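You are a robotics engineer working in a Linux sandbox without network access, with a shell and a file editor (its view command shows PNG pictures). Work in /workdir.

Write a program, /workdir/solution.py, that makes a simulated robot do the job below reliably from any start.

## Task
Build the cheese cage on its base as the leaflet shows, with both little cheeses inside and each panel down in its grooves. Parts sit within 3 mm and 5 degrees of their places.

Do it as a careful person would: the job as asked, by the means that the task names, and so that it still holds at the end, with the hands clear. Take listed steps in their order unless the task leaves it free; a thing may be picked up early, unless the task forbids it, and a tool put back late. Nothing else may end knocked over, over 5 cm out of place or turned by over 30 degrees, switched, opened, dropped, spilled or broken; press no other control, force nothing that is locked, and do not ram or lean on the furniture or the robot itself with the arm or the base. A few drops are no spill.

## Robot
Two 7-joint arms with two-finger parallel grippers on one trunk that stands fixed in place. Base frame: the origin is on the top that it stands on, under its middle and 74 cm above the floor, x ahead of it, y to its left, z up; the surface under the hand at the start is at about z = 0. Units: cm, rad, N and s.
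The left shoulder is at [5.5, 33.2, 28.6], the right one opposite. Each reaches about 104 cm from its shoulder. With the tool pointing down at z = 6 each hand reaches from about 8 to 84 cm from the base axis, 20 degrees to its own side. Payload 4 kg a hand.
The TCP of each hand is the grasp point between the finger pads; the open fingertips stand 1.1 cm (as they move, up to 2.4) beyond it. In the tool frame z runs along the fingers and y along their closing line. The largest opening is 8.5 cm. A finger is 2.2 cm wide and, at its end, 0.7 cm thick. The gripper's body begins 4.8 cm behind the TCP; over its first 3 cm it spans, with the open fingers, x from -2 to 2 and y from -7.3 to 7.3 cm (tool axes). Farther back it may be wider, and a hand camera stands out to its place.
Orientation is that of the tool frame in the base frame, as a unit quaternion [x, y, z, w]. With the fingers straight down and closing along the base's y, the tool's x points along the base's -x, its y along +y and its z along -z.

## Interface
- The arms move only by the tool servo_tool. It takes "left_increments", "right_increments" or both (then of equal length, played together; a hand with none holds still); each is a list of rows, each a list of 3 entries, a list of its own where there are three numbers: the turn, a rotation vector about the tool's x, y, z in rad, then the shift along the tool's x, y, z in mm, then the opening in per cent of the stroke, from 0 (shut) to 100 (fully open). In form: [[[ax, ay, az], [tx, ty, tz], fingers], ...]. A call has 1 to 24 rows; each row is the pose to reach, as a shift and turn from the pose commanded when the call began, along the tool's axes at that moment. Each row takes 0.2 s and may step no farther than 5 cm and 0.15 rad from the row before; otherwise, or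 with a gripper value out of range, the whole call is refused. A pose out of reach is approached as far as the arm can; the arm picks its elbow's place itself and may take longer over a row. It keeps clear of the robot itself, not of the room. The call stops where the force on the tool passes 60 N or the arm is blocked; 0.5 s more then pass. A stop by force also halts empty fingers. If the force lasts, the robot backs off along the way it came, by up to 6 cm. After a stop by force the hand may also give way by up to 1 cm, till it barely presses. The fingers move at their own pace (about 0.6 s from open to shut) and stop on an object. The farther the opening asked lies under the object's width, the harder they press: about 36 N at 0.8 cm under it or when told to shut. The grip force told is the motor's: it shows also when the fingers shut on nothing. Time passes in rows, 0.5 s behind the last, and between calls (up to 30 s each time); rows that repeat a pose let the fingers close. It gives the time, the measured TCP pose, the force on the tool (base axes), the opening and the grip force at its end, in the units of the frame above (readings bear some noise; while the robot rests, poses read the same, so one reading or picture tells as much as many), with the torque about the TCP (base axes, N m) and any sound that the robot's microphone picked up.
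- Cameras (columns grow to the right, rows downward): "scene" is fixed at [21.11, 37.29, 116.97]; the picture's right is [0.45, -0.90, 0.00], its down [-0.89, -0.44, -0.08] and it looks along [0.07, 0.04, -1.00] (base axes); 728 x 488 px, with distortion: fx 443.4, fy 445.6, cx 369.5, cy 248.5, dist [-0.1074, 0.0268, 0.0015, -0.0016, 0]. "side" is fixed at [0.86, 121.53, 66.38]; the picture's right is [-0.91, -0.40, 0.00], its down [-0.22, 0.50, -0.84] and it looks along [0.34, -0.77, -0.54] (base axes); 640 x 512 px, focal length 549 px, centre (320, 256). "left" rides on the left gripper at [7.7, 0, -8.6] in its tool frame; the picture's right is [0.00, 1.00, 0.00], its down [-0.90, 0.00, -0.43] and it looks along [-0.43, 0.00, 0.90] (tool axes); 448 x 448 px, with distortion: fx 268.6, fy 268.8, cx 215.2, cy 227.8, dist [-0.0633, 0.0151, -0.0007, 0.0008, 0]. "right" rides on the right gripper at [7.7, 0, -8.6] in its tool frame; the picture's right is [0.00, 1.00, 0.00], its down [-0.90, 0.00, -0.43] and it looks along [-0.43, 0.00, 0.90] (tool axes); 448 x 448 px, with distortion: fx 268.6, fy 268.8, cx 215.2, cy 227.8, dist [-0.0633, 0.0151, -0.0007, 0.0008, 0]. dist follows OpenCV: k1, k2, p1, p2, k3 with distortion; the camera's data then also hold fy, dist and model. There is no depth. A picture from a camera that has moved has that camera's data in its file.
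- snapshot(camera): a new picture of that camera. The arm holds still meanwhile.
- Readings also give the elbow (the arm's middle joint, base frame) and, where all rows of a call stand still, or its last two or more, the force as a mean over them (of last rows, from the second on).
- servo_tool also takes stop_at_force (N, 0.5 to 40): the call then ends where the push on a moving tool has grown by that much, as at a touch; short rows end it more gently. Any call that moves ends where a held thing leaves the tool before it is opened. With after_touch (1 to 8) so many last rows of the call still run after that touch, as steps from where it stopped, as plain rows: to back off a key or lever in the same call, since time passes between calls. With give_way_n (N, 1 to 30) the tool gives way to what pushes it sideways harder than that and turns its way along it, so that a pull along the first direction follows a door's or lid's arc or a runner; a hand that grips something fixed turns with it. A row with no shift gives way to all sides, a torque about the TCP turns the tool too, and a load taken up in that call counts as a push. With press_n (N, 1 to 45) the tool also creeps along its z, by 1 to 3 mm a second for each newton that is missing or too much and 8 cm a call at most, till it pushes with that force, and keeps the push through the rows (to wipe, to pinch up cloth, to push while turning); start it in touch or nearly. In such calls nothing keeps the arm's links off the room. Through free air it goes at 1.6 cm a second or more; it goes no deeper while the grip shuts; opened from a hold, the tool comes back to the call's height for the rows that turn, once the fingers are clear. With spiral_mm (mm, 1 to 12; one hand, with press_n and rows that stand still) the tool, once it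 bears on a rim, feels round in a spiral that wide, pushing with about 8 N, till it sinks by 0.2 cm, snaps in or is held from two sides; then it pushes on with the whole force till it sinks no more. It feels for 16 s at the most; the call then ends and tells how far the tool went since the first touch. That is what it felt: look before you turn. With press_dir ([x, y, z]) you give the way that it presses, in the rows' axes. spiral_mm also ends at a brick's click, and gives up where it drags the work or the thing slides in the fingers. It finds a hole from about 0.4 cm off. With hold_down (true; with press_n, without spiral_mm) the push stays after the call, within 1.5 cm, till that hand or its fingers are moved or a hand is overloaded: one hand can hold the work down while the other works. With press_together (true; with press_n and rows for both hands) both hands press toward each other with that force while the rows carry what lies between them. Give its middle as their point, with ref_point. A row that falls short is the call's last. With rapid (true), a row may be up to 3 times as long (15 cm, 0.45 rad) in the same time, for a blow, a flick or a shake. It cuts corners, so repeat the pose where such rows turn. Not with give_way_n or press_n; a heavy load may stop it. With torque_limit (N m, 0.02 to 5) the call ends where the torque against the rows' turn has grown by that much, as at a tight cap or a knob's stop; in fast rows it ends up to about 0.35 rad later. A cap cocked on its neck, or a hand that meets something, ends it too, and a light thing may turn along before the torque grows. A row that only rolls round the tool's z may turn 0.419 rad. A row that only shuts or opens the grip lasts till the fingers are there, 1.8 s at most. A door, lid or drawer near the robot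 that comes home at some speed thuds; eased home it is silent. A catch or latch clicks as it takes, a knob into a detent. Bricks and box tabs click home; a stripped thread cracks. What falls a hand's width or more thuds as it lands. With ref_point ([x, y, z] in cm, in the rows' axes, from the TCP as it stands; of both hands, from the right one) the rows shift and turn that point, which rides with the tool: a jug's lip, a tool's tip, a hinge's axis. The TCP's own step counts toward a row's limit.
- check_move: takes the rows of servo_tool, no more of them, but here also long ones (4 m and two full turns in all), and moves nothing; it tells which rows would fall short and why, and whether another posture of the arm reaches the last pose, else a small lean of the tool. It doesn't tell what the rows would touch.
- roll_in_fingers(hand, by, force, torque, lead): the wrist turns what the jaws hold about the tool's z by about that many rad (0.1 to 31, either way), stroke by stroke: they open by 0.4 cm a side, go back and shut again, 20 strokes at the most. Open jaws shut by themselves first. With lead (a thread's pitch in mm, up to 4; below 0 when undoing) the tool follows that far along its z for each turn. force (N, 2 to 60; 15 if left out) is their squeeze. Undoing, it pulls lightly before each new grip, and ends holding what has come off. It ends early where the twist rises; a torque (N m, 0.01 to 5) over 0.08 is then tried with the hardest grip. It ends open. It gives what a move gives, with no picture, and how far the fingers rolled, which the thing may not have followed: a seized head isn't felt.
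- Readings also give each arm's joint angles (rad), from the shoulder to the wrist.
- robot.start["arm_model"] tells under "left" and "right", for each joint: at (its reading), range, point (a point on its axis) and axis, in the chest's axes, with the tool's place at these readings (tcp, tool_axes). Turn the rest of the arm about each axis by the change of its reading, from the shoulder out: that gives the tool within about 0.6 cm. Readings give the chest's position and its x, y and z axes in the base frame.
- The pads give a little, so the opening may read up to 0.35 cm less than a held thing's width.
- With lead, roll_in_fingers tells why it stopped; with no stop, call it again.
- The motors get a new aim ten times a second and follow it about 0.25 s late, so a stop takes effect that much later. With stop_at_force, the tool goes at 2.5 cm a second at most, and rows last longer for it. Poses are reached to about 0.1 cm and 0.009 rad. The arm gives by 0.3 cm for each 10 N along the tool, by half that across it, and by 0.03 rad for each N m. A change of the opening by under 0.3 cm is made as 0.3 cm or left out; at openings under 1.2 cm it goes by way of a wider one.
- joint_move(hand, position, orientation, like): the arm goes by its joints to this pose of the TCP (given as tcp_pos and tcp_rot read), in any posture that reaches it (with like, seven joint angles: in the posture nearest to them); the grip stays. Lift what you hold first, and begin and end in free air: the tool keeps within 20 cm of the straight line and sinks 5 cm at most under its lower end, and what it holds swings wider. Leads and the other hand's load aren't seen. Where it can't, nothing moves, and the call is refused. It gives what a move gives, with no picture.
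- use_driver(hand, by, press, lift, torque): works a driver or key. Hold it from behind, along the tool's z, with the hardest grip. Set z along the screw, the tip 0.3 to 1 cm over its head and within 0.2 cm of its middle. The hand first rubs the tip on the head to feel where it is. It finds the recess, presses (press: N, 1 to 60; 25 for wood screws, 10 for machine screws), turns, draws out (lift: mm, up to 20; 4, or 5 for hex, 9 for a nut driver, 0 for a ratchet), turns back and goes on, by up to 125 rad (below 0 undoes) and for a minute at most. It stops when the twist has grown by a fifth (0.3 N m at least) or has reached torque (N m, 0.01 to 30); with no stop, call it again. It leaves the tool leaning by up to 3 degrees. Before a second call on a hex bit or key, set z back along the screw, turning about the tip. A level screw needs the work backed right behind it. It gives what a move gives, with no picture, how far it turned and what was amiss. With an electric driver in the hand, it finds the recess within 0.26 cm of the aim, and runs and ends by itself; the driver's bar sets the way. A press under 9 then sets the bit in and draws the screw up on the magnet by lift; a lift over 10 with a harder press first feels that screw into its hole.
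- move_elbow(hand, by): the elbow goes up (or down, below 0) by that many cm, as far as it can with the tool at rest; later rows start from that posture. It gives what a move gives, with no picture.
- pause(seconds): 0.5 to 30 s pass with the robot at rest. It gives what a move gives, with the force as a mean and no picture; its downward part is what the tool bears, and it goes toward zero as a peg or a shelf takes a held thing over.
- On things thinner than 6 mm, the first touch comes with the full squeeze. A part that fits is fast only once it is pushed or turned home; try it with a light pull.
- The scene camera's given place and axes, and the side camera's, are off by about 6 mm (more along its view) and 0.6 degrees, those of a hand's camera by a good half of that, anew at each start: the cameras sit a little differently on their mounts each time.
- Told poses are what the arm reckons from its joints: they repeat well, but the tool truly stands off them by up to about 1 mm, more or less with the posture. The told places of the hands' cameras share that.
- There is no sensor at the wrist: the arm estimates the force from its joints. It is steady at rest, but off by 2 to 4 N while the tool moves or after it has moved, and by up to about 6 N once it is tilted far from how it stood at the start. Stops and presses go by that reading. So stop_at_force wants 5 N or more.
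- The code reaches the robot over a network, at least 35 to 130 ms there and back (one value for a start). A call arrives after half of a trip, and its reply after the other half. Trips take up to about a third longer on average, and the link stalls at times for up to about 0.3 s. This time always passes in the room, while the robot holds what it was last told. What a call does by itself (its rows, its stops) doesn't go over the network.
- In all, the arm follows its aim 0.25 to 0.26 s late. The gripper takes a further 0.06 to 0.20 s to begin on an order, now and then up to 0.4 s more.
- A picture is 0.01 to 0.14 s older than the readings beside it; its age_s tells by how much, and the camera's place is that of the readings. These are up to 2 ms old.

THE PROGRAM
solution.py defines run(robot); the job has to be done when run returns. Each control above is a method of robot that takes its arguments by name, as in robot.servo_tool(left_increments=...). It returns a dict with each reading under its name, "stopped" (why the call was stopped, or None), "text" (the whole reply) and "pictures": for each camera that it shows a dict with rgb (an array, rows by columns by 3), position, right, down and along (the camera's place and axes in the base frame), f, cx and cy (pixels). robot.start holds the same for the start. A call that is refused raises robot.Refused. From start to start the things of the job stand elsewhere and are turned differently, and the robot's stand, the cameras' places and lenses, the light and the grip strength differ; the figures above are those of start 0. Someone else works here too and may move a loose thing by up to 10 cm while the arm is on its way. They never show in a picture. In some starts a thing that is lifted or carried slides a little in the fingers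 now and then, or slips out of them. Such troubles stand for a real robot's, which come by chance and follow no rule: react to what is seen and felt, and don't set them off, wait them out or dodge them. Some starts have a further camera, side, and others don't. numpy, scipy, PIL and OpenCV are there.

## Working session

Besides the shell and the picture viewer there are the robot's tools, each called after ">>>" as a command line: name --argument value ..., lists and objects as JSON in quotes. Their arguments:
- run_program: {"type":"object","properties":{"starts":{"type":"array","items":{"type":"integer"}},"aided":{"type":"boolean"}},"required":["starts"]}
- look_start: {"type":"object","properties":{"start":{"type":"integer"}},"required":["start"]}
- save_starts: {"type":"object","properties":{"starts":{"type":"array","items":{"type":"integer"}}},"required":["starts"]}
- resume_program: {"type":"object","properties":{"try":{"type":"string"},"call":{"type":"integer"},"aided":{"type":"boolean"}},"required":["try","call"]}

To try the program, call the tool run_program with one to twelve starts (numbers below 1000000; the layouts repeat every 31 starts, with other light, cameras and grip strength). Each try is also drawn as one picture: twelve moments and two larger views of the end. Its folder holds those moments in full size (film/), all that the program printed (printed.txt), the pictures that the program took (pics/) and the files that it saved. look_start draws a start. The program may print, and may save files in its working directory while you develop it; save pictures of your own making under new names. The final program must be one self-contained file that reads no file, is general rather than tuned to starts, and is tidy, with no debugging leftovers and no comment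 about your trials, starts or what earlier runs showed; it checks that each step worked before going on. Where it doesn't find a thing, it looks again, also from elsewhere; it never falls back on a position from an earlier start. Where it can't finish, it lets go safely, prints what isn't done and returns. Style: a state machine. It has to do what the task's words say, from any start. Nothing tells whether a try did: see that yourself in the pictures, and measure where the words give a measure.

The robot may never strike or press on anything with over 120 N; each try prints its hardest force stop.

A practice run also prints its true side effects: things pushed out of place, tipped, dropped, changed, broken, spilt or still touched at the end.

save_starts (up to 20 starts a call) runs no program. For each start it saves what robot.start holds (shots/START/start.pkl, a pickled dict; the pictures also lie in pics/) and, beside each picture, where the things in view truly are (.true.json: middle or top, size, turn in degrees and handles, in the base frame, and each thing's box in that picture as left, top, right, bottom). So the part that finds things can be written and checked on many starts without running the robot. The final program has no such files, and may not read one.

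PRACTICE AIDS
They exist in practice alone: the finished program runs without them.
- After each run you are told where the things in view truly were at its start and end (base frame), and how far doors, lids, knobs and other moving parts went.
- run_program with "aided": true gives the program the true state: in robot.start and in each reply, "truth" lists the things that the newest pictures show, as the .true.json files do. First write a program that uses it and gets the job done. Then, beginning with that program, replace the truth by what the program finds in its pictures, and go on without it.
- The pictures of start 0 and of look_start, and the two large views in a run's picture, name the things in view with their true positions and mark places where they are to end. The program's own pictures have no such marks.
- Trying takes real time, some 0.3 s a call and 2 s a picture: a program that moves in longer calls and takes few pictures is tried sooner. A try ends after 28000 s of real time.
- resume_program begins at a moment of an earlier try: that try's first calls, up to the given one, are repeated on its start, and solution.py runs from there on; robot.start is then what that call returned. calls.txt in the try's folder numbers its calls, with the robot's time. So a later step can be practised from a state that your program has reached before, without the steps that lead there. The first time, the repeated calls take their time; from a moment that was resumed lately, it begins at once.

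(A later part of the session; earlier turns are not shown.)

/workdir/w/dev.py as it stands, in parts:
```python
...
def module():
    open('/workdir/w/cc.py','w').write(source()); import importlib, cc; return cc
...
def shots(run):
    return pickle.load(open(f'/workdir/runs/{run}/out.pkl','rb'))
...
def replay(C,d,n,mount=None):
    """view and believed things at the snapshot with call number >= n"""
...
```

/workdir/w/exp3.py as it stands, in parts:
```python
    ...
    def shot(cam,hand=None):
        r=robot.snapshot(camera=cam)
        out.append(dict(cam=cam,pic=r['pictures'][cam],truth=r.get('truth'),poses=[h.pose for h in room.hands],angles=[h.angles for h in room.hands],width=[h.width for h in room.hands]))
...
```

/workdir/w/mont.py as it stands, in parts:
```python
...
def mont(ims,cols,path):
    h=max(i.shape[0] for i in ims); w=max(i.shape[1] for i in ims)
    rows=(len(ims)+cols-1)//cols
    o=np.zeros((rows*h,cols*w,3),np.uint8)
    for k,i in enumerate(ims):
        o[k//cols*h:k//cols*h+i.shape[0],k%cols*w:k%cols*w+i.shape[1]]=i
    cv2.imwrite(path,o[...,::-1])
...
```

```bash
cd /workdir/w; cat src/70_job.py
```

```text
# ----------------------------------------------------------------------------- the job

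MOUNT_PLAY = (0.4, 0.4, 0.6, 0.008, 0.008, 0.008)
CARRY_HEIGHT = 15.5
STAND_OFF = 9.0
NUDGES = [(0, 0), (0, 0), (0.15, 0), (-0.15, 0), (0, 0.15), (0, -0.15)]
# Where the hands look from: the arm's turn outward and the wrist's bend; the second set is for a second look.
OUTLOOKS = [[(1.25, 1.55), (0.8, 1.0), (0.2, 1.6), (0.0, 1.0), (-0.8, 1.55), (-0.65, 0.9)],
            [(1.6, 1.25), (0.7, 1.4), (0.4, 1.15), (-0.3, 1.3), (-0.3, 0.8), (-1.1, 1.3)]]


class Kind:
    """How one kind of part is held and where it goes.

    width: what the jaws shut on; depth: how far below the part's top the fingertips reach;
    yaws, leans: the tool's turns about the part's axis and about the closing line that may be used;
    turns: the part's own turns that look alike; engage: how far it sinks into its place.
    """

    def __init__(self, name, shape, width, depth, spare, yaws, leans, turns, engage, places):
        self.name, self.shape, self.width, self.depth, self.spare = name, shape, width, depth, spare
        self.yaws, self.leans, self.turns, self.engage = yaws, leans, turns, engage
        self.places = places

    def grips(self):
        """Tool poses in the part's frame, and their leans."""
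        yaw, lean = (grid.ravel() for grid in np.meshgrid(self.yaws, self.leans))
        across = 0.5 * np.sin(lean)
        inset = min(self.depth * 0.6, 1.6) * np.cos(lean)
        lowest = inset * np.cos(lean) + (1.1 - np.abs(across)) * np.abs(np.sin(lean))
        height = self.shape.corners[:, 2].max() - self.depth + lowest
        anchor = np.c_[-across, 0 * lean, tip_reach(self.width) - inset]
        return turn(Z, yaw) @ shift(np.outer(height, Z)) @ POINT_DOWN @ turn(Y, lean) @ shift(-anchor), lean


def leans(most, step=0.15):
    return np.arange(-most, most + 0.01, step)


KINDS = [
    Kind("draining block", BLOCK, 5.85, 1.1, 2.0, HALVES, leans(0.75), HALVES, 0.5, [shift(0, 0, BASE_TOP)]),
    Kind("cheese", CHEESE, 4.8, 1.15, 2.2, ALL_ROUND, leans(1.2, 0.2), ALL_ROUND, 0.8,
         [shift(x, 0, BASE_TOP + DISH_FLOOR) for x in (DISH_X, -DISH_X)]),
    Kind("post", POST, 2.6, 3.2, 1.5, QUARTERS, leans(0.75), [0], TENON,
         [standing(a * SOCKET[0], b * SOCKET[1], yaw, BASE_TOP)
          for (a, b), yaw in zip(((-1, -1), (1, -1), (1, 1), (-1, 1)), QUARTERS)]),
    Kind("long panel", LONG_PANEL, 0.6, 2.6, 1.5, HALVES, leans(0.9), HALVES, POST_TOP,
         [shift(0, y, BASE_TOP) for y in (SOCKET[1], -SOCKET[1])]),
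    Kind("short panel", SHORT_PANEL, 0.6, 2.6, 1.5, HALVES, leans(0.9), HALVES, POST_TOP,
         [standing(x, 0, math.pi / 2, BASE_TOP) for x in (SOCKET[0], -SOCKET[0])]),
    Kind("roof", ROOF, 2.6, 2.0, 2.5, ALL_ROUND, leans(0.6), HALVES, ROOF_RIM,
         [shift(0, 0, BASE_TOP + POST_TOP - ROOF_RIM)]),
]


def raised(poses, height):
    return shift(np.multiply.outer(height, Z)) @ poses


class Plan:
    """Which hand takes which part, in which grip, to which place."""

    def __init__(self, cost, hand, kind, part, grip, place, seat):
        self.cost, self.hand, self.kind, self.part = cost, hand, kind, part
        self.grip, self.place, self.seat = grip, place, seat


def pick_run(part, grips):
    """The tool's poses for taking the part: standing off, gripping, lifted."""
    at = part.pose @ grips
    lift = CARRY_HEIGHT - move(part.pose, part.shape.corners)[:, 2].min()
    return np.stack([at @ shift(-STAND_OFF * Z), at, raised(at, max(lift, 3))], -3)


def place_run(kind, seats, grips):
    """The tool's poses for putting a part on a seat (given in the base frame): lifted, down."""
    at = seats @ grips
    return np.stack([raised(at, CARRY_HEIGHT - seats[..., 2, 3] - kind.shape.corners[:, 2].min()), at], -3)


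class Job:
    """The state machine. Each state is a method that does a step, checks it and returns the next state."""

    def __init__(self, robot):
        self.room = Room(robot)
        self.lost = kit()
        self.base = next(group[0] for group in self.lost if group[0].shape is BASE)
        self.filled = {}
        self.plan = self.hand = self.gauged_by = None
        self.calibrated, self.inspected = set(), {}
        self.views, self.overviews = [], []
        self.troubles = self.misses = 0

    def run(self):
        state = self.survey
        while state:
            log(f"[{state.__name__}]", self.plan.kind.name if self.plan else "")
            try:
                state = state()
            except Trouble as trouble:
                print(f"{state.__name__}: {trouble}")
                self.troubles += 1
                state = self.recover if self.troubles < 8 else None

    # -- helpers

    @property
    def things(self):
        return self.room.things

    def lose(self, thing):
        """Forgets where the thing is, and so all that it carries."""
        group = group_of(thing, self.things)
        self.room.things = [other for other in self.things if other not in group]
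        thing.hand_to(None)
        thing.pivot = np.eye(4)
        self.lost.append(group)
        self.inspected.pop(thing, None)
        if thing is self.base:
            self.gauged_by = None

    def outward(self, hand, azimuth, bend=None, roll=0.0):
        angles = tucked(azimuth * np.sign(hand.chain.shoulder[1]) * hand.chain.signs[0], roll)
        angles[5] = bend or angles[5]
        return angles

    def park(self, hand):
        goal = self.outward(hand, 1.75, roll=np.clip(hand.angles[6], -2.5, 2.5))
        if np.abs(goal - hand.angles).max() > 0.4:
            hand.travel(goal)

    def rise(self, hand, height):
        if hand.pose[2, 3] < height:
            hand.slide(raised(hand.aim, height - hand.aim[2, 3]))

    def look_round(self, outlooks):
        """Takes pictures of the whole table from high up, with one hand after the other."""
        for hand in sorted(self.room.hands, key=lambda hand: hand is not self.hand):
            self.park(hand)
        self.overviews.append(self.room.overview())
        for hand in self.room.hands:
            for azimuth, bend in outlooks:
                hand.travel(self.outward(hand, azimuth, bend))
                self.views.append(hand.look())
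                if hand.load:
                    self.views[-1].blockers.append(Thing("load", hand.load.shape, hand.load.pose))
            self.overviews.append(self.room.overview())
            self.park(hand)
        for mount in [hand.mount for hand in self.room.hands] + [self.room.scene_mount]:
            mount.learn_hue([view for view in self.views + self.overviews if view.mount is mount])
        return Chart(self.views, self.overviews)

    def view_of(self, hand, subjects, target, yaws, distances, pitches=np.arange(-0.3, 0.5, 0.15), then=None):
        """Goes where the hand's camera shows the subjects well and takes a picture; None if it can't."""
        posture = self.room.viewpoint(hand, subjects, facing(hand, target, yaws, pitches, distances), then=then)
        if posture is None:
            return None
        hand.travel(posture)
        return hand.look()

    def rate(self, hand, runs, kind, opening, ignore):
        """The costs of going through each of the runs of poses, and the postures for them."""
        _, first, index = np.unique(runs.round(3).reshape(len(runs), -1) + 0.0, axis=0,
                                    return_index=True, return_inverse=True)
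        runs = runs[first]
        cost = np.max([self.room.crowding(runs, hand_balls(width), ignore).max(-1)
                       for width in (kind.width, opening)], axis=0)
        angles, clear = np.zeros(runs.shape[:2] + (7,)), np.isfinite(cost)
        if clear.any():
            angles[clear], strain = self.room.postures(hand, runs[clear], aside=True)
            cost[clear] += strain
        return cost[index.ravel()], angles[index.ravel()]

    def plans(self, kind, parts, places):
        """The best way for each hand to put each of the parts in one of the places."""
        grips, lean = kind.grips()
        seats = np.array([kind.places[place] @ turn(Z, angle) for place in places for angle in kind.turns])
        runs = place_run(kind, self.base.pose @ seats[:, None], grips[None]).reshape(-1, 2, 4, 4)
        for hand in self.room.hands:
            put, put_angles = self.rate(hand, runs, kind, kind.width + 1, parts)
            put, put_angles = put.reshape(len(seats), -1), put_angles[:, 0].reshape(len(seats), -1, 7)
            for part in parts:
                take, angles = self.rate(hand, pick_run(part, grips), kind, kind.width + kind.spare, [part])
                cost = take + put + 2 * lean ** 2 + 0.1 * np.abs(put_angles - angles[:, 2]).max(-1)
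                cost += 0.06 * np.abs(angles[:, 0] - hand.angles).max(-1) + 0.7 * (hand is not self.hand)
                cost -= 0.5 * (self.inspected.get(part) is hand)
                s, g = np.unravel_index(cost.argmin(), cost.shape)
                if np.isfinite(cost[s, g]):
                    yield Plan(cost[s, g], hand, kind, part, grips[g], places[s // len(kind.turns)], seats[s])

    def reach(self, run):
        """Goes to the first pose of a run, in a posture that suits all of it."""
        angles, cost = self.room.postures(self.hand, run[None], self.hand.width)
        if not np.isfinite(cost[0]):
            raise Trouble(f"the {self.hand.side} hand can't reach there")
        self.hand.travel(angles[0, 0])
        self.hand.slide(run[0])

    def settle(self, goal, point):
        """Corrects the aim until a point that rides with the tool truly is where the goal has it."""
        for _ in range(4):
            miss = move(goal, point) - move(self.hand.pose, point)
            if length(miss[:2]) < 0.04:
                break
            self.hand.follow([shift(0.8 * miss) @ self.hand.aim])

    def holds(self):
        """Whether the fingers stand as far apart as the part is wide."""
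        return -min(0.65, self.plan.kind.width / 2) < self.hand.width - self.plan.kind.width < 0.35

    def keep_hold(self):
        if not self.holds():
            raise Trouble(f"the {self.plan.kind.name} has left the fingers")

    def sight_part(self, reach, swing):
        """Measures the part to be taken, and its holder. Tells how far it is from where it was thought to be."""
        part, view = self.plan.part, self.hand.look()
        before, holder = part.pose, part.carrier or part
        share, count = locate(view, holder, self.things, reach, swing)
        log("  sight", (share, count))
        if count > 10 and share < 0.55:
            self.lose(holder)
            raise Trouble(f"the {holder.name} is not where it was")
        if part.carrier:
            share, count = agreement(fit([(part, (0.2, 0.05, 0, 0, 0, 0.02))], [(view, part)], self.things))
            log("  part", (share, count))
        corners = part.shape.corners
        off = length(move(part.pose, corners) - move(before, corners)).max()
        log("  at", where(part), "off", off)
        return off

    # -- states

    def survey(self):
        """Finds what is lost, checks that the rest is still in its place, and notes the clutter."""
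        if self.hand is None:
            for hand in self.room.hands:
                self.rise(hand, 42)
        self.views, self.overviews = [], []
        for outlooks in OUTLOOKS:
            chart = self.look_round(outlooks)
            for thing in [thing for thing in self.things if thing.carrier is None]:
                was = thing.local
                share = chart.match(thing, was, self.things)
                log("  still", thing.name, share, length(thing.local[:3, 3] - was[:3, 3]))
                if share < 0.55:
                    self.lose(thing)
                elif length(thing.local[:3, 3] - was[:3, 3]) < 1:
                    thing.local = was
            for group in sorted(self.lost, key=lambda group: FINDING_ORDER.index(group[0].shape)):
                if chart.find(group, self.things):
                    self.lost.remove(group)
                    self.things.extend(group)
            self.room.note_clutter(chart)
            if not self.lost:
                break
        if self.base not in self.things:
            raise Trouble("the base is not to be seen")
        return self.carry if self.hand and self.hand.load else self.choose

    def choose(self):
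        """Plans the next step of the leaflet."""
        for kind in KINDS:
            places = [place for place in range(len(kind.places)) if (kind, place) not in self.filled]
            if places:
                break
        else:
            return self.finish
        parts = [part for part in self.things if part.shape is kind.shape and part not in self.filled.values()]
        plans = list(self.plans(kind, parts, places))
        if not plans:
            raise Trouble(f"there is no way to put a {kind.name} in place")
        self.plan = plan = min(plans, key=lambda plan: plan.cost)
        log("  plan", plan.hand.side, kind.name, where(plan.part), "cost", plan.cost, "lean", math.pi - tilt_of(plan.grip))
        self.hand, self.misses = plan.hand, 0
        self.park(self.room.other(plan.hand))
        if plan.hand not in self.calibrated:
            return self.calibrate
        if self.gauged_by is not plan.hand:
            return self.gauge
        if kind.shape is CHEESE and self.inspected.get(plan.part) is not plan.hand:
            return self.inspect
        return self.approach

    def calibrate(self):
        """Learns where the hand's camera truly sits, from views of the base from all round."""
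        hand, base = self.hand, self.base
        bearing = math.atan2(*(base.middle - hand.chain.shoulder)[1::-1])
        side = -np.sign(hand.chain.shoulder[1])
        rounds = [(-0.6, 0.25, 21), (-2.0, -0.1, 28), (-3.5, 0.3, 28), (-5.0, -0.1, 22)]
        views = [self.view_of(hand, [base], base.middle, bearing + side * yaw + np.arange(-0.5, 0.6, 0.25),
                              distance + np.array([0, 3, 7]), pitch + np.arange(-0.3, 0.4, 0.15))
                 for yaw, pitch, distance in rounds[::1 if hand.angles[6] > 0 else -1]]
        views, start, traces = [view for view in views if view], base.local, []
        for view in views:
            base.local = start
            locate(view, base, self.things, reach=2.2, swing=0.1)
            traces.append(Trace(view, base, self.things))
            traces[-1].weights[:] = 1
        base.local, seat = start, hand.mount.local
        unknowns = [(hand.mount, MOUNT_PLAY), (base, ON_TABLE)]
        adjust(unknowns, [traces], [20])
        share, count = agreement(fit(unknowns, [(view, thing) for view in views for thing in group_of(base, self.things)],
                                     self.things, (6, 4, 3, 2)))
        log("  mount", hand.side, unscrew(hand.mount.local) * (1, 1, 1, 100, 100, 100), (share, count), len(views), where(base))
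        if share < 0.75:
            hand.mount.local = seat
            self.lose(base)
            raise Trouble("the views of the base disagree")
        self.calibrated.add(hand)
        self.gauged_by = hand
        return self.choose

    def gauge(self):
        """Measures the base with the hand that is to work on it."""
        view = self.view_of(self.hand, [self.base], self.base.middle + 3 * Z, ALL_ROUND, (24, 28, 32))
        before = self.base.local
        share, count = locate(view, self.base, self.things, 1.0, 0.05) if view else (0, 0)
        log("  gauged", (share, count), unscrew(inverse(before) @ self.base.local)[[0, 1, 5]])
        if share < 0.65:
            self.lose(self.base)
            raise Trouble("the base is not where it was")
        self.gauged_by = self.hand
        return self.choose

    def inspect(self):
        """Finds from two sides how a cheese lies: flat, on something or leaning on it."""
        hand, part = self.hand, self.plan.part
        views, yaws = [], ALL_ROUND
        for _ in range(2):
            poses = facing(hand, part.middle, yaws, np.arange(-1.2, 0.7, 0.2), (17, 22, 28))
            eyes = (poses @ hand.camera)[:, :3, 3]
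            sights = unit(eyes - part.middle)
            costs = 4 * (sights[:, 2] - 0.8) ** 2 + 0.06 * length(eyes - part.middle)
            for view in views:
                costs += 6 * np.maximum(sights @ unit(view.eye - part.middle) - 0.6, 0)
            posture = self.room.viewpoint(hand, [part], poses, costs)
            if posture is None:
                raise Trouble("the cheese can't be seen from near by")
            hand.travel(posture)
            views.append(hand.look())
        share = lie_of_cheese(views, part, self.things)
        log("  cheese", share, where(part))
        if share < 0.55:
            self.lose(part)
            raise Trouble("the cheese is not where it was")
        self.inspected[part] = hand
        return self.choose

    def approach(self):
        """Stands off the part and measures it."""
        self.hand.opening = OPEN
        self.reach(pick_run(self.plan.part, self.plan.grip))
        return self.choose if self.sight_part(1.5, 0.1) > 1.0 else self.grasp

    def grasp(self):
        plan, hand, part, kind = self.plan, self.hand, self.plan.part, self.plan.kind
        at = part.pose @ plan.grip
        hand.opening = min(kind.width + kind.spare, OPEN)
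        if not (hand.slide(at @ shift(0, 0, -kind.depth - 1.5), step=2) and hand.slide(at, step=0.5, stop_at_force=10)):
            raise Trouble(f"the fingers met something at the {kind.name}: {hand.stopped}")
        self.settle(at, np.zeros(3))
        if self.sight_part(0.6, 0.04) > 0.5:
            hand.slide(at @ shift(0, 0, -kind.depth - 1.5), step=1)
            return self.choose
        hand.set_fingers(0)
        log("  shut", hand.width, hand.force, hand.stopped)
        if not self.holds():
            raise Trouble(f"the fingers missed the {kind.name}")
        part.carrier, part.local, part.pivot = hand, inverse(plan.grip), plan.grip @ shift(0, 0, 1)
        return self.lift

    def lift(self):
        hand, part = self.hand, self.plan.part
        height = CARRY_HEIGHT - move(part.pose, part.shape.corners)[:, 2].min()
        if hand.slide(raised(hand.aim, 2.5), step=0.6):
            hand.slide(raised(hand.aim, max(height - 2.5, 0)), step=2.5)
        log("  lifted", hand.width, hand.force, hand.stopped)
        self.keep_hold()
        return self.carry

    def carry(self):
        plan, part = self.plan, self.plan.part
        self.reach(place_run(plan.kind, self.base.pose @ plan.seat, inverse(part.local)))
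        self.keep_hold()
        return self.align

    def align(self):
        """Just over the place, measures the part in the fingers and the base under it."""
        plan, hand, part, kind, base = self.plan, self.hand, self.plan.part, self.plan.kind, self.base
        hand.slide(raised(base.pose @ plan.seat @ inverse(part.local), kind.engage + 2.2), step=2)
        self.keep_hold()
        view, before, base_before = hand.look(), part.local, base.local
        held = measure_held(view, part, self.things)
        seen = agreement(fit([(base, (0.1, 0.1, 0, 0, 0, 0.01))],
                             [(view, thing) for thing in group_of(base, self.things)], self.things, (3, 2)))
        log("  held", hand.width, held, unscrew(inverse(before @ part.pivot) @ part.local @ part.pivot), "base", seen,
            unscrew(inverse(base_before) @ base.local)[[0, 1, 5]])
        if seen[1] > 40 and seen[0] < 0.5:
            self.lose(base)
            raise Trouble("the base is not where it was")
        return self.insert

    def insert(self):
        plan, hand, part, kind = self.plan, self.hand, self.plan.part, self.plan.kind
        nudge = NUDGES[self.misses % len(NUDGES)]
        goal = self.base.pose @ shift(*nudge, 0) @ plan.seat @ inverse(part.local)
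        foot = move(part.local, kind.shape.corners[:, 2].min() * Z)
        if hand.slide(raised(goal, kind.engage + 0.5), step=0.6, stop_at_force=7):
            self.settle(raised(goal, kind.engage + 0.5), foot)
            for height, step in ((max(kind.engage - 0.8, 0.4), 0.12), (0.4, 0.5), (-0.6, 0.1)):
                if not hand.slide(raised(hand.aim, goal[2, 3] + height - hand.aim[2, 3]), step, stop_at_force=7):
                    break
        log("  down", move(hand.pose, foot) - move(goal, foot), hand.force, bool(hand.stopped), hand.width)
        self.keep_hold()
        if hand.pose[2, 3] - goal[2, 3] < 0.3:
            return self.release
        self.misses += 1
        if self.misses > 2 * len(NUDGES):
            raise Trouble(f"the {kind.name} won't go down")
        hand.slide(raised(hand.aim, goal[2, 3] + kind.engage + 1 - hand.aim[2, 3]), step=1)
        return self.align

    def release(self):
        plan, hand, part, kind = self.plan, self.hand, self.plan.part, self.plan.kind
        hand.set_fingers(kind.width + 1)
        part.carrier, part.local, part.pivot = self.base, plan.seat, np.eye(4)
        self.filled[kind, plan.place] = part
        hand.slide(raised(hand.aim, kind.depth + 1), step=1)
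        hand.opening = OPEN
        hand.slide(raised(hand.aim, 5))
        return self.verify

    def verify(self):
        plan, hand, part, base = self.plan, self.hand, self.plan.part, self.base
        view = self.view_of(hand, [base, part], base.middle + 3 * Z, ALL_ROUND, (24, 28, 32))
        base_before = base.local
        seen = agreement(fit([(base, ON_TABLE)], [(view, base)], self.things))
        share = agreement(fit([(part, (0.08, 0.08, 0.03, 0.004, 0.004, 0.02))], [(view, part)], self.things))
        log("  verify", share, unscrew(inverse(plan.seat) @ part.local), "base", seen,
            unscrew(inverse(base_before) @ base.local)[[0, 1, 5]],
            *[agreement([Trace(view, other, self.things).measure(2)]) for other in self.filled.values()])
        return self.choose

    def recover(self):
        """Gets the hand clear after a trouble, and looks at everything afresh."""
        hand = self.hand
        if hand and hand.load and not self.holds():
            self.lose(hand.load)
        if hand and hand.load:
            self.rise(hand, hand.pose[2, 3] + CARRY_HEIGHT - move(hand.load.pose, hand.load.shape.corners)[:, 2].min())
        elif hand:
            hand.set_fingers(min(hand.width + 1, OPEN))
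            hand.slide(hand.aim @ shift(0, 0, -4), step=1)
            hand.opening = OPEN
            self.rise(hand, 18)
        return self.survey

    def finish(self):
        for hand in sorted(self.room.hands, key=lambda hand: hand is not self.hand):
            self.park(hand)


def run(robot):
    Job(robot).run()
```

```bash
cd /workdir/w; cat mk.py exp4.py dev.py show.py t12.py; ls; ls ../runs
```

```text
from dev import *
open('/workdir/solution.py','w').write(source()+open(sys.argv[1]).read())

# ---- dev only: keep all views, compare with the truth in aided runs
import pickle, time
_look = Hand.look
KEEP = []
NAMES = {'cheese cage base': BASE, 'grooved post': POST, 'draining block': BLOCK, 'little cheese': CHEESE, 'long gauze panel': LONG_PANEL, 'short gauze panel': SHORT_PANEL, 'cage roof': ROOF, 'post holder': POST_HOLDER, 'panel holder': PANEL_HOLDER}
class Spy:
    def __init__(self, robot):
        self.r = robot; self.start = robot.start; self.Refused = robot.Refused; self.job = None; self.n = 0; self.said = set()
    def __getattr__(self, name):
        def call(**k):
            self.n += 1
            r = getattr(self.r, name)(**k)
            if r.get('stopped') and 'as much as was asked' not in r['stopped']: print('   !! call', self.n, name, r['stopped'][:150])
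            for line in r['text'].split('\n'):
                if 'sound' in line.lower() or 'thud' in line.lower(): print('   !! call', self.n, line[:150])
            if name == 'snapshot':
                job = self.job
                KEEP.append(dict(n=self.n, cam=k['camera'], pic=r['pictures'][k['camera']], truth=r.get('truth'), poses=[h.pose for h in job.room.hands], angles=[h.angles for h in job.room.hands],
                                 width=[h.width for h in job.room.hands], mounts=[(h.mount.local, h.mount.table_hue) for h in job.room.hands], things=[(t.name, [n for n in NAMES if NAMES[n] is t.shape][0], t.pose, t.carrier in job.room.hands) for t in job.things]))
                for t in r.get('truth') or []:
                    mine = [o for o in job.things if o.shape is NAMES.get(t['name'])]
                    if mine:
                        o = min(mine, key=lambda o: length(o.middle - t['centre'])); e = np.array(t['centre']) - o.middle
                        key = (t['name'], tuple(t['centre']))
                        if (length(e) > 1.2 or (o.carrier in job.room.hands and length(e) > 0.45)) and key not in self.said:
                            self.said.add(key); print('   ?? call', self.n, t['name'], t['centre'], t['yaw'], t['tilt'], 'err', e, 'HELD' if o.carrier in job.room.hands else '')
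            return r
        return call
_log = log
def log(*a):
    if a[0].startswith('['): a = a + ('call %d' % SPY.n,)
    _log(*a)
def run(robot):
    global SPY
    SPY = spy = Spy(robot); spy.job = job = Job(spy); t = time.process_time()
    try: job.run()
    finally:
        pickle.dump(dict(start=dict(robot.start), shots=KEEP), open('out.pkl', 'wb'))
        sys.stdout.flush(); 
        text = '\n'.join(OUT); open('log.txt', 'w').write(text)
        _print('placed', len(job.filled), 'troubles', job.troubles, 'cpu %.0f' % (time.process_time() - t), '|', ' | '.join(l.strip()[:110] for l in OUT if not l.startswith(('[', '  ')) or l.startswith('   '))[:900])
import sys, builtins
OUT = []; _print = builtins.print
def print(*a): OUT.append(' '.join(str(x) for x in a))
"""offline helpers"""
import sys,glob,json,pickle,os,types,numpy as np,cv2,math
sys.path.insert(0,'/workdir/w')
from mont import mont,load
from tr import truth
np.set_printoptions(precision=3,suppress=True,linewidth=170)
def source(pat='[0-8]*.py'): return ''.join(open(f).read() for f in sorted(glob.glob('/workdir/w/src/'+pat)))
def module():
    open('/workdir/w/cc.py','w').write(source()); import importlib, cc; return cc
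def true_things(C,T):
    S={'cheese cage base':(C.BASE,1.55),'grooved post':(C.POST,4.15),'draining block':(C.BLOCK,.9),'little cheese':(C.CHEESE,1.05),'long gauze panel':(C.LONG_PANEL,4.95),'short gauze panel':(C.SHORT_PANEL,4.95),'cage roof':(C.ROOF,2.65),'post holder':(C.POST_HOLDER,1.2),'panel holder':(C.PANEL_HOLDER,1.1)}
    out=[]
    for t in T:
        if t['name'] in S:
            s,z=S[t['name']]; c=t['centre']; out.append(C.Thing(t['name'],s,C.standing(c[0],c[1],math.radians(t['yaw']),(c[2]-z if c[2]-z>.3 else 0))))
    return out
def layout_truth(s):
    """truth of a layout, gathered over all saved starts with it"""
    out=[]
    for d in glob.glob('/workdir/shots/*'):
        k=int(os.path.basename(d))
        if k%31==s%31:
            for t in truth(k):
                if not any(o['name']==t['name'] and np.linalg.norm(np.subtract(o['centre'],t['centre']))<1 for o in out): out.append(t)
    for holder,kids,z in (('post holder','grooved post',1.2),('panel holder','gauze panel',1.1)):
        k=[t for t in out if kids in t['name']]
        if not any(t['name']==holder for t in out) and len(k)==4:
            c=np.mean([t['centre'] for t in k],0); out.append(dict(name=holder,centre=[c[0],c[1],z],yaw=k[0]['yaw'],tilt=0))
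    return out
def surveys():
    return sorted(glob.glob('/workdir/runs/01[01]_start*/out.pkl'),key=lambda p:int(p.split('start')[1].split('/')[0]))
def survey_truth(d):
    out=[]
    for s in d['shots']:
        for t in s['truth'] or []:
            if not any(o['name']==t['name'] and np.linalg.norm(np.subtract(o['centre'],t['centre']))<1 for o in out): out.append(t)
    for holder,kids,z in (('post holder','grooved post',1.2),('panel holder','gauze panel',1.1)):
        k=[t for t in out if kids in t['name']]
        if not any(t['name']==holder for t in out) and len(k)==4:
            c=np.mean([t['centre'] for t in k],0); out.append(dict(name=holder,centre=[c[0],c[1],z],yaw=k[0]['yaw'],tilt=0))
    return out
def survey_views(C,d,cams=('scene','side','left','right')):
    mounts={c:C.Mount() for c in cams}; V=[]
    chains=[C.Chain(d['start']['arm_model'][h],d['start']['chest position']) for h in ('left','right')]
    for s in d['shots']:
        if s['cam'] not in cams: continue
        k={'left':0,'right':1}.get(s['cam'])
        bl=[] if k is None else [C.Thing('g',C.hand_shape(8.5),s['poses'][k])]
        balls=[C.MAST]
        for j,ch in enumerate(chains):
            *links,tool=ch.balls(s['angles'][j]); balls+=links+[ch.column]+([] if j==k else [C.carry_balls(tool,C.hand_balls(8.5))])
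        bl.append(C.Balls(np.vstack(balls)))
        v=C.View(s['pic'],mounts[s['cam']],bl); v.cam=s['cam']; v.shot=s; V.append(v)
    for c,m in mounts.items():
        vs=[v for v in V if v.cam==c]
        if vs: m.learn_hue(vs)
    return V,mounts
def shots(run):
    return pickle.load(open(f'/workdir/runs/{run}/out.pkl','rb'))
def NAMES(C): return {'cheese cage base': C.BASE, 'grooved post': C.POST, 'draining block': C.BLOCK, 'little cheese': C.CHEESE, 'long gauze panel': C.LONG_PANEL, 'short gauze panel': C.SHORT_PANEL, 'cage roof': C.ROOF, 'post holder': C.POST_HOLDER, 'panel holder': C.PANEL_HOLDER}
def replay(C,d,n,mount=None):
    """view and believed things at the snapshot with call number >= n"""
    s=next(s for s in d['shots'] if s['n']>=n); k={'left':0,'right':1}.get(s['cam'])
    if mount is None:
        mount=C.Mount()
        if k is not None: mount.local,mount.table_hue=s['mounts'][k]
    v=C.View(s['pic'],mount,[] if k is None else [C.Thing('g',C.hand_shape(round(s['width'][k],1)),s['poses'][k])]); v.shot=s; v.tool=None if k is None else s['poses'][k]
    T=[]
    for name,kind,pose,held in s['things']:
        t=C.Thing(name,NAMES(C)[kind],pose); t.held=held; T.append(t)
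    return v,T
from dev import *
def draw(view,traces,scale=2,crop=None,extra=None):
    im=cv2.resize(view.lens['rgb'],None,fx=scale,fy=scale,interpolation=cv2.INTER_CUBIC)
    im=(255*(im/255.)**0.75).astype(np.uint8)
    for t in traces:
        if t.view is not view or not len(t.points): continue
        m=np.abs(t.misses())
        for p,w,e in zip(t.pixels(),t.weights,m):
            c=(0,255,0) if w>.5 and e<.6 else (255,255,0) if w>.5 and e<1.2 else (255,0,0)
            q=((p+.5)*scale-.5)
            cv2.circle(im,(int(q[0]*16),int(q[1]*16)),14,c,-1,cv2.LINE_AA,4)
    if crop: im=im[int(crop[1]*scale):int(crop[3]*scale),int(crop[0]*scale):int(crop[2]*scale)]
    return im
from dev import *
from show import draw
C=module(); d=shots(sys.argv[1]); ims=[]
for n in sys.argv[2].split(','):
    v,T=replay(C,d,int(n)); 
    if len(sys.argv)>3:
        nxt=next(s for s in d['shots'] if s['n']>=int(sys.argv[3])); v2,T=replay(C,d,nxt['n']); v.mount=v2.mount
    tr=[C.Trace(v,t,T).measure(3) for t in T]
    im=draw(v,tr,scale=1.5); cv2.putText(im,str(v.shot['n']),(5,25),0,.8,(255,255,0),2); ims.append(im)
mont(ims,2,'a.png')
a.png
b.png
cc.py
col.py
dev.py
exp1.py
exp2.py
exp3.py
exp4.py
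exp_common.py
kin.py
lib0.py
m0.png
m1.png
m2.png
m3.png
m4.png
mk.py
mkexp.py
mont.py
o1.txt
o2.txt
rect.py
show.py
src
t1.py
t10.py
t11.py
t12.py
t2.py
t3.py
t4.py
t5.py
t6.py
t7.py
t8.py
t9.py
tr.py
undef.py
003_start2
004_start2
005_start2
006_start2
007_start2
008_start2
008_start33
009_start2
010_start93
010_start94
011_start100
011_start105
011_start112
011_start117
011_start120
011_start121
011_start123
011_start97
011_start98
011_start99
012_start124
012_start128
```

```bash
cd /workdir/runs; cat 012_start124/log.txt | cut -c1-200 | head -150
```

```text
[survey]  call 0
  find roof 0.89+0.71 [54.06 68.02  2.65] 75 t0
  find draining block 0.89+0.91 [33.35 74.84  0.9 ] 108 t0
  find base 0.86+0.80 0.64+0.49 [27.15 42.63  1.3 ] 4 t0
  find post holder 0.81+0.75 0.81+0.86 [19.47 64.75  1.2 ] -84 t0
  find panel holder 0.83+0.76 0.83+0.50 0.83+0.90 0.83+0.51 [27.17 19.31  1.1 ] -15 t0
  find cheese 0.82+0.86 0.61+0.72 [44.52 19.62  1.05] 0 t0
  find cheese 0.61+0.72 0.41+0.73 [16.5   1.74  1.05] -0 t0
[choose]  call 36
  plan left draining block [33.35 74.84  0.9 ] 108 t0 cost 1.05 lean 0.30
[calibrate] draining block call 36
  mount left [ 0.38  0.27  0.66  0.68 -0.86  1.08] (0.86 1088) 4 [27.24 42.5   1.3 ] 3 t0
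[choose] draining block call 44
  plan left draining block [33.35 74.84  0.9 ] 108 t0 cost 0.41 lean 0.30
[approach] draining block call 44
  sight (0.88 258)
  at [33.16 74.7   0.9 ] 107 t0 off 0.31
[grasp] draining block call 47
  sight (0.87 352)
  at [33.07 74.82  0.9 ] 107 t0 off 0.15
  shut 5.80 [ 1.8  0.4 -2. ] None
[lift] draining block call 51
  lifted 5.80 [ 1.6 -2.1 -4.5] None
[carry] draining block call 53
[align] draining block call 55
  held 5.80 (0.90 335) [-0.1   0.09  0.38 -0.    0.05  0.01] base (0.72 189) [-0.   -0.03 -0.  ]
[insert] draining block call 57
  down [-0.01 -0.02  0.28] [ 0.6  0.7 -2.8] True 5.80
[release] draining block call 61
[verify] draining block call 64
  verify (0.99 222) [-0.    0.01 -0.02  0.    0.   -0.  ] base (0.91 333) [-0.06 -0.04 -0.  ] (0.99 222)
[choose] draining block call 66
  plan left cheese [44.52 19.62  1.05] 0 t0 cost 0.34 lean 0.20
[inspect] cheese call 66
  cheese 0.71 [44.24 19.63  1.18] -120 t4
[choose] cheese call 73
  plan left cheese [44.24 19.63  1.18] -120 t4 cost -0.18 lean 0.20
[approach] cheese call 73
  sight (0.89 59)
  at [44.26 19.59  1.18] -119 t4 off 0.05
[grasp] cheese call 76
  sight (0.57 86)
  at [44.27 19.59  1.18] -119 t4 off 0.01
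  shut 4.43 [ 1.  -0.1  0. ] None
[lift] cheese call 80
  lifted 4.43 [ 1.8 -1.8 -1.9] None
[carry] cheese call 82
[align] cheese call 84
  held 4.43 (0.72 83) [-0.15  0.05  0.35 -0.   -0.09  0.  ] base (0.89 579) [-0.04  0.04  0.  ]
[insert] cheese call 86
  down [-0.03 -0.01 -0.16] [ 0.7 -0.9  0.1] True 4.43
[release] cheese call 90
[verify] cheese call 93
  verify (0.88 42) [-0.13  0.12 -0.01 -0.   -0.   -0.  ] base (0.95 278) [ 0.03 -0.03  0.  ] (0.97 212) (0.87 42)
[choose] cheese call 95
  plan left cheese [16.5   1.74  1.05] -0 t0 cost 1.50 lean 0.60
[inspect] cheese call 95
  cheese 0.86 [16.62  1.91  1.55] 178 t13
[choose] cheese call 101
  plan left cheese [16.62  1.91  1.55] 178 t13 cost 0.51 lean 0.40
[approach] cheese call 101
  sight (0.97 43)
  at [16.77  2.01  1.51] 178 t13 off 0.19
[grasp] cheese call 106
  sight (0.68 80)
  at [16.85  2.11  1.48] 178 t13 off 0.13
  shut 4.53 [1.7 0.2 0.5] None
[lift] cheese call 111
  lifted 4.53 [ 3.  -0.6 -2.4] None
[carry] cheese call 113
[align] cheese call 115
  held 4.53 (0.82 64) [ 0.52 -0.03 -0.23  0.   -0.21  0.  ] base (0.91 356) [0.09 0.08 0.  ]
[insert] cheese call 117
  down [-0.01 -0.02  0.67] [ 0.9  1.  -0.3] True 4.53
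[align] cheese call 120
   ?? call 122 little cheese [24.3, 42.3, 7.4] -16.0 5 err [-0.17 -0.04 -0.5 ] HELD
  held 4.53 (0.79 62) [ 0.08 -0.04 -0.05  0.   -0.09  0.  ] base (0.91 265) [ 0.05 -0.04  0.  ]
[insert] cheese call 122
  down [-0.03 -0.03  0.73] [ 1.6 -1.2  0.1] True 4.53
[align] cheese call 125
  held 4.53 (0.79 64) [-0.17  0.01  0.27 -0.    0.15 -0.  ] base (0.93 267) [-0.02 -0.01  0.  ]
[insert] cheese call 127
  down [ 0.01 -0.    0.26] [1.6 0.6 1.8] True 4.50
[release] cheese call 133
[verify] cheese call 136
  verify (0.65 41) [-0.1  -0.04  0.    0.   -0.   -0.  ] base (0.95 272) [-0.04  0.03 -0.  ] (0.97 186) (0.49 38) (0.63 41)
[choose] cheese call 138
  plan left post [18.55 73.7   6.55] -84 t0 cost 0.28 lean 0.00
[approach] post call 138
  sight (0.94 361)
  part (0.91 75)
  at [18.59 73.42  6.55] -85 t0 off 0.31
[grasp] post call 141
  sight (0.89 348)
  part (0.87 128)
  at [18.58 73.36  6.55] -85 t0 off 0.06
  shut 2.60 [ 1.6 -1.  -2.6] None
[lift] post call 147
  lifted 2.60 [ 0.8  0.1 -1.8] None
[carry] post call 149
[align] post call 151
  held 2.60 (0.96 111) [-0.03  0.11  0.3   0.    0.    0.  ] base (0.91 324) [-0.16  0.1  -0.  ]
[insert] post call 153
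  down [-0.    0.03 -0.13] [-0.9  1.2  1.1] True 2.60
[release] post call 161
[verify] post call 164
  verify (0.95 153) [-0.08 -0.09 -0.01  0.    0.01 -0.01] base (0.95 238) [ 0.09 -0.17 -0.  ] (0.94 187) (0.75 42) (0.37 34) (0.95 153)
[choose] post call 166
  plan left post [19.12 67.44  6.55] -85 t0 cost 0.30 lean 0.00
[approach] post call 166
  sight (0.94 318)
  part (0.93 74)
  at [19.25 67.43  6.55] -85 t0 off 0.13
[grasp] post call 169
  sight (0.88 363)
  part (0.88 128)
  at [19.21 67.42  6.55] -85 t0 off 0.05
  shut 2.60 [ 0.2 -0.1  1.4] None
[lift] post call 173
  lifted 2.60 [ 0.4 -1.1 -2.9] None
[carry] post call 175
[align] post call 177
  held 2.60 (0.84 105) [ 0.09 -0.02  0.07  0.    0.05 -0.  ] base (0.85 493) [0.13 0.18 0.  ]
[insert] post call 179
  down [-0.07 -0.03 -0.1 ] [ 2.3 -0.8  0.2] True 2.60
[release] post call 184
[verify] post call 187
  verify (0.90 112) [ 0.04  0.02 -0.   -0.    0.   -0.  ] base (0.98 230) [-0.09 -0.2   0.  ] (0.95 166) (0.70 33) (0.57 30) (0.86 159) (0.90 112)
[choose] post call 189
  plan left post [20.28 55.51  6.55] -85 t0 cost 0.53 lean 0.45
[approach] post call 189
  sight (0.95 258)
  part (0.98 62)
  at [20.43 55.45  6.55] -85 t0 off 0.16
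[grasp] post call 192
  sight (0.53 281)
grasp: the post holder is not where it was
[recover] post call 195
[survey] post call 198
   ?? call 200 grooved post [19.7, 61.6, 6.6] -84.0 0 err [-14.69  13.24  -0.14] 
   ?? call 200 grooved post [20.3, 55.6, 6.6] -84.0 0 err [-14.09   7.24  -0.14] 
  still roof 0.88 0.53
  still base 0.91 0.28
  still panel holder 0.90 0.19
  find post holder 0.84+0.52 0.84+0.87 [19.47 64.61  1.2 ] -85 t0
[choose] post call 230
  plan left post [20.26 55.64  6.55] -85 t0 cost 0.49 lean 0.45
[approach] post call 231
  sight (0.95 256)
  part (0.97 62)
```

```bash
cd /workdir/runs; cat 012_start128/log.txt | cut -c1-200 | head -90; cd ../w; cat mont.py tr.py; ls ../runs/012_start124 ../runs/009_start2; ls ../runs/012_start124/pics | head -5
```

```text
[survey]  call 0
  find roof 0.70+0.80 [15.39 14.91  2.65] 9 t0
  find draining block 0.66+0.80 [16.47 -4.56  0.9 ] 176 t0
  find base 0.78+0.95 0.56+0.47 [43.81 -2.73  1.3 ] 108 t0
  find post holder 0.79+0.79 0.79+0.88 [ 19.29 -17.99   1.2 ] -28 t0
  find panel holder 0.76+0.81 0.76+0.47 0.76+0.70 0.76+0.41 [66.22 -5.2   1.1 ] 91 t0
  find cheese 0.57+0.75 0.50+0.97 [83.46  4.8   1.05] 0 t0
  find cheese 0.57+0.75 [ 83.74 -13.77   1.05] -0 t0
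[choose]  call 37
  plan right draining block [16.47 -4.56  0.9 ] 176 t0 cost 1.01 lean 0.15
[calibrate] draining block call 38
  mount right [ 0.23  0.25  0.65 -0.01 -0.64 -0.56] (0.92 1086) 4 [43.4  -2.84  1.3 ] 109 t0
[choose] draining block call 49
  plan right draining block [16.47 -4.56  0.9 ] 176 t0 cost 0.36 lean 0.15
[approach] draining block call 50
  sight (0.80 265)
  at [16.28 -4.86  0.9 ] 176 t0 off 0.38
[grasp] draining block call 53
   ?? call 60 draining block [13.4, -0.3, 0.9] 1.0 0 err [-2.88  4.56  0.  ] 
  sight (0.07 362)
grasp: the draining block is not where it was
[recover] draining block call 60
[survey] draining block call 63
  still roof 0.81 0.01
  still base 0.96 0.12
  still post holder 0.89 0.26
  still panel holder 0.81 0.02
  still cheese 0.93 0.42
  still cheese 0.80 0.62
  find draining block 0.62+0.81 [13.29 -0.18  0.9 ] -180 t0
[choose] draining block call 97
  plan right draining block [13.29 -0.18  0.9 ] -180 t0 cost 0.30 lean 0.15
[approach] draining block call 98
  sight (0.83 268)
  at [13.38 -0.19  0.9 ] -180 t0 off 0.10
[grasp] draining block call 102
  sight (0.75 366)
  at [13.36 -0.17  0.9 ] -179 t0 off 0.05
  shut 5.80 [ 0.1  1.  -1.5] None
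[lift] draining block call 107
  lifted 5.80 [ 0.   1.1 -2.6] None
[carry] draining block call 109
[align] draining block call 111
  held 5.80 (0.85 343) [-0.17  0.01  0.05  0.   -0.    0.  ] base (0.93 209) [0.03 0.04 0.  ]
[insert] draining block call 113
  down [-0.05 -0.01 -0.06] [ 0.4  2.2 -3.1] True 5.80
[release] draining block call 117
[verify] draining block call 120
  verify (0.92 229) [-0.01  0.02 -0.02  0.    0.    0.  ] base (0.97 280) [-0.03  0.01 -0.  ] (0.92 229)
[choose] draining block call 122
  plan right cheese [ 83.74 -13.77   1.05] -0 t0 cost 0.63 lean 0.40
[inspect] cheese call 123
  cheese 0.54 [ 82.93 -13.94   1.78] -58 t13
inspect: the cheese is not where it was
[recover] cheese call 130
[survey] cheese call 133
   ?? call 138 little cheese [83.0, -14.1, 1.5] -171.0 13 err [ -0.46 -18.9    0.45] 
  still roof 0.82 0.06
  still base 0.91 0.05
  still post holder 0.88 0.24
  still panel holder 0.79 0.09
  still cheese 0.95 0.34
  find cheese 0.53+0.79 [ 83.11 -13.65   1.05] 0 t0
[choose] cheese call 168
  plan right cheese [ 83.11 -13.65   1.05] 0 t0 cost 0.60 lean 0.40
[inspect] cheese call 168
  cheese 0.66 [ 83.09 -13.87   1.6 ] -1 t14
[choose] cheese call 175
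  plan right cheese [ 83.09 -13.87   1.6 ] -1 t14 cost 0.05 lean 0.40
[approach] cheese call 175
  sight (0.59 43)
  at [ 83.05 -13.84   1.6 ] -1 t14 off 0.05
[grasp] cheese call 180
  sight (0.50 81)
grasp: the cheese is not where it was
[recover] cheese call 183
[survey] cheese call 186
  still roof 0.82 0.03
  still base 0.92 0.04
  still post holder 0.87 0.24
  still panel holder 0.80 0.03
  still cheese 0.97 0.47
  find cheese 0.52+0.79 [ 83.22 -13.75   1.05] 0 t0
[choose] cheese call 220
  plan right cheese [ 83.22 -13.75   1.05] 0 t0 cost 0.60 lean 0.40
[inspect] cheese call 221
  cheese 0.73 [ 83.04 -13.99   1.45] -1 t14
[choose] cheese call 228
  plan right cheese [ 83.04 -13.99   1.45] -1 t14 cost 0.05 lean 0.40
[approach] cheese call 229
import sys,cv2,numpy as np,pickle
def load(s): return pickle.load(open(f'/workdir/shots/{s}/start.pkl','rb'))
def mont(ims,cols,path):
    h=max(i.shape[0] for i in ims); w=max(i.shape[1] for i in ims)
    rows=(len(ims)+cols-1)//cols
    o=np.zeros((rows*h,cols*w,3),np.uint8)
    for k,i in enumerate(ims):
        o[k//cols*h:k//cols*h+i.shape[0],k%cols*w:k%cols*w+i.shape[1]]=i
    cv2.imwrite(path,o[...,::-1])
if __name__=='__main__':
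    for n,rng in enumerate([range(0,6),range(6,12),range(12,18),range(18,24),range(24,30)]):
        ims=[]
        for s in rng:
            im=load(s)['pictures']['scene']['rgb'].copy()
            cv2.putText(im,str(s),(5,25),0,0.9,(255,255,0),2)
            ims.append(im)
        mont(ims,2,f'/workdir/w/m{n}.png')
import json,glob,pickle,numpy as np
def truth(s):
    out=[]
    for f in sorted(glob.glob(f'/workdir/shots/{s}/pics/*.true.json')):
        for t in json.load(open(f))['things']:
            if not any(o['name']==t['name'] and o['centre']==t['centre'] for o in out): out.append(t)
    return out
if __name__=='__main__':
    names=set()
    for s in range(40):
        T=truth(s); st=pickle.load(open(f'/workdir/shots/{s}/start.pkl','rb'))
        def g(n): return ' '.join(f"({t['centre'][0]:.0f},{t['centre'][1]:.0f},{t['yaw']:.0f}"+(f",T{t['tilt']}" if t['tilt'] else '')+")" for t in T if t['name']==n)
        print(s,'B',g('cheese cage base'),'D',g('draining block'),'C',g('little cheese'),'PH',g('post holder'),'NH',g('panel holder'),'R',g('cage roof'),'L',np.round(st['left_tcp_pos']),'R',np.round(st['right_tcp_pos']),'S' if 'side' in st['pictures'] else '-')
        for t in T: names.add((t['name'],tuple(t['size'])))
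    for n in sorted(names): print(n)
../runs/009_start2:
calls.txt
film
film.png
pics
printed.txt
solution.py

../runs/012_start124:
calls.txt
film
film.png
log.txt
out.pkl
pics
printed.txt
solution.py
000_left.json
000_left.png
000_right.json
000_right.png
000_scene.json
```

```bash
cd /workdir/w; sed -n 150,260p ../runs/012_start124/log.txt | cut -c1-170 | grep -v still | head -70; cat > t13.py <<'E'
from dev import *
C=module(); d=shots(sys.argv[1]); ims=[]
for n in sys.argv[2].split(','):
    v,T=replay(C,d,int(n))
    im=cv2.resize(v.lens['rgb'],None,fx=1.5,fy=1.5,interpolation=cv2.INTER_CUBIC); im=(255*(im/255.)**0.6).astype(np.uint8)
    cv2.putText(im,str(v.shot['n']),(5,25),0,.8,(255,255,0),2); ims.append(im)
mont(ims,2,'a.png')
E
python3 t13.py 012_start124 38,57,153,322
```

```text
  part (0.97 62)
  at [20.47 55.47  6.55] -85 t0 off 0.28
[grasp] post call 234
  sight (0.58 283)
  part (0.88 74)
  at [20.45 55.25  6.55] -85 t0 off 0.23
  shut 2.60 [ 0.  -0.6  0.2] None
[lift] post call 238
  lifted 2.60 [ 0.9 -0.7 -2.6] None
[carry] post call 240
[align] post call 242
  held 2.60 (0.73 112) [-0.39  0.02  0.22 -0.    0.06  0.  ] base (0.80 731) [ 0.02 -0.08 -0.  ]
[insert] post call 244
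  down [-0.17  0.07  0.06] [-1.   0.1 -1.3] True 2.60
[release] post call 248
[verify] post call 251
  verify (0.85 118) [-0.09 -0.07  0.    0.   -0.   -0.  ] base (0.94 223) [-0.02  0.13  0.  ] (0.94 122) (0.99 27) (0.80 25) (0.83 92) (0.83 117) (0.85 118)
[choose] post call 253
  plan left post [19.93 61.33  6.55] -85 t0 cost 2.37 lean 0.75
[approach] post call 254
  sight (0.86 259)
  part (0.92 89)
  at [19.92 61.54  6.55] -85 t0 off 0.21
[grasp] post call 257
  sight (0.70 176)
  part (0.37 69)
  at [19.9  61.32  6.55] -85 t0 off 0.22
  shut 2.60 [ 2.1 -0.5 -1. ] None
[lift] post call 261
  lifted 2.60 [ 2.8 -0.1 -2.3] None
[carry] post call 263
[align] post call 266
  held 2.60 (0.80 81) [-0.05 -0.03  0.03 -0.   -0.15 -0.  ] base (0.79 174) [ 0.08 -0.01  0.  ]
[insert] post call 268
  down [0.01 0.03 1.56] [2.5 2.5 0.3] True 2.60
[align] post call 272
   ?? call 274 grooved post [20.2, 35.7, 10.8] 3.0 8 err [-0.05 -0.86  0.13] HELD
  held 2.60 (0.92 69) [ 0.04  0.    0.33 -0.    0.12  0.  ] base (0.84 137) [-0.    0.02 -0.  ]
[insert] post call 274
  down [-0.06  0.05  1.12] [ 1.5 -0.2 -1.2] True 2.60
[align] post call 281
  held 2.60 (0.91 67) [-0.01 -0.02  0.02 -0.    0.   -0.  ] base (0.82 210) [ 0.05 -0.07  0.  ]
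[insert] post call 283
  down [-0.04 -0.06  1.35] [ 1.2 -0.2 -0.8] True 2.60
[align] post call 289
  held 2.60 (0.90 68) [-0.    0.01 -0.02  0.   -0.    0.  ] base (0.81 186) [ 0.01  0.02 -0.  ]
[insert] post call 291
  down [-0.09  0.08 -0.36] [ 0.3  0.3 -0.7] True 2.60
[release] post call 299
[verify] post call 302
  verify (0.96 113) [-0.09 -0.06  0.    0.   -0.   -0.  ] base (0.84 109) [-0.05  0.14 -0.  ] (0.92 171) (0.89 28) (0.65 29) (0.86 92) (0.51 128) (0.82 62) (0.94 114)
[choose] post call 304
  plan left long panel [25.42 12.95  5.6 ] -15 t0 cost 0.44 lean 0.15
[approach] long panel call 305
  sight (0.88 610)
  part (0.62 108)
  at [25.08 12.92  5.6 ] -16 t0 off 0.38
[grasp] long panel call 308
  sight (0.72 486)
  part (0.71 164)
  at [24.89 13.03  5.6 ] -16 t0 off 0.23
  shut 0.59 [-0.4  1.4 -0.7] None
[lift] long panel call 316
  lifted 0.59 [ 0.2 -1.7 -1.8] None
[carry] long panel call 318
[align] long panel call 320
  held 0.59 (0.54 116) [-0.18 -0.02  1.1  -0.   -0.14 -0.  ] base (0.87 768) [-0.14 -0.19 -0.  ]
[insert] long panel call 322
  down [0.19 0.04 7.94] [ 0.  -0.1 -2.1] True 0.59
[align] long panel call 327
```

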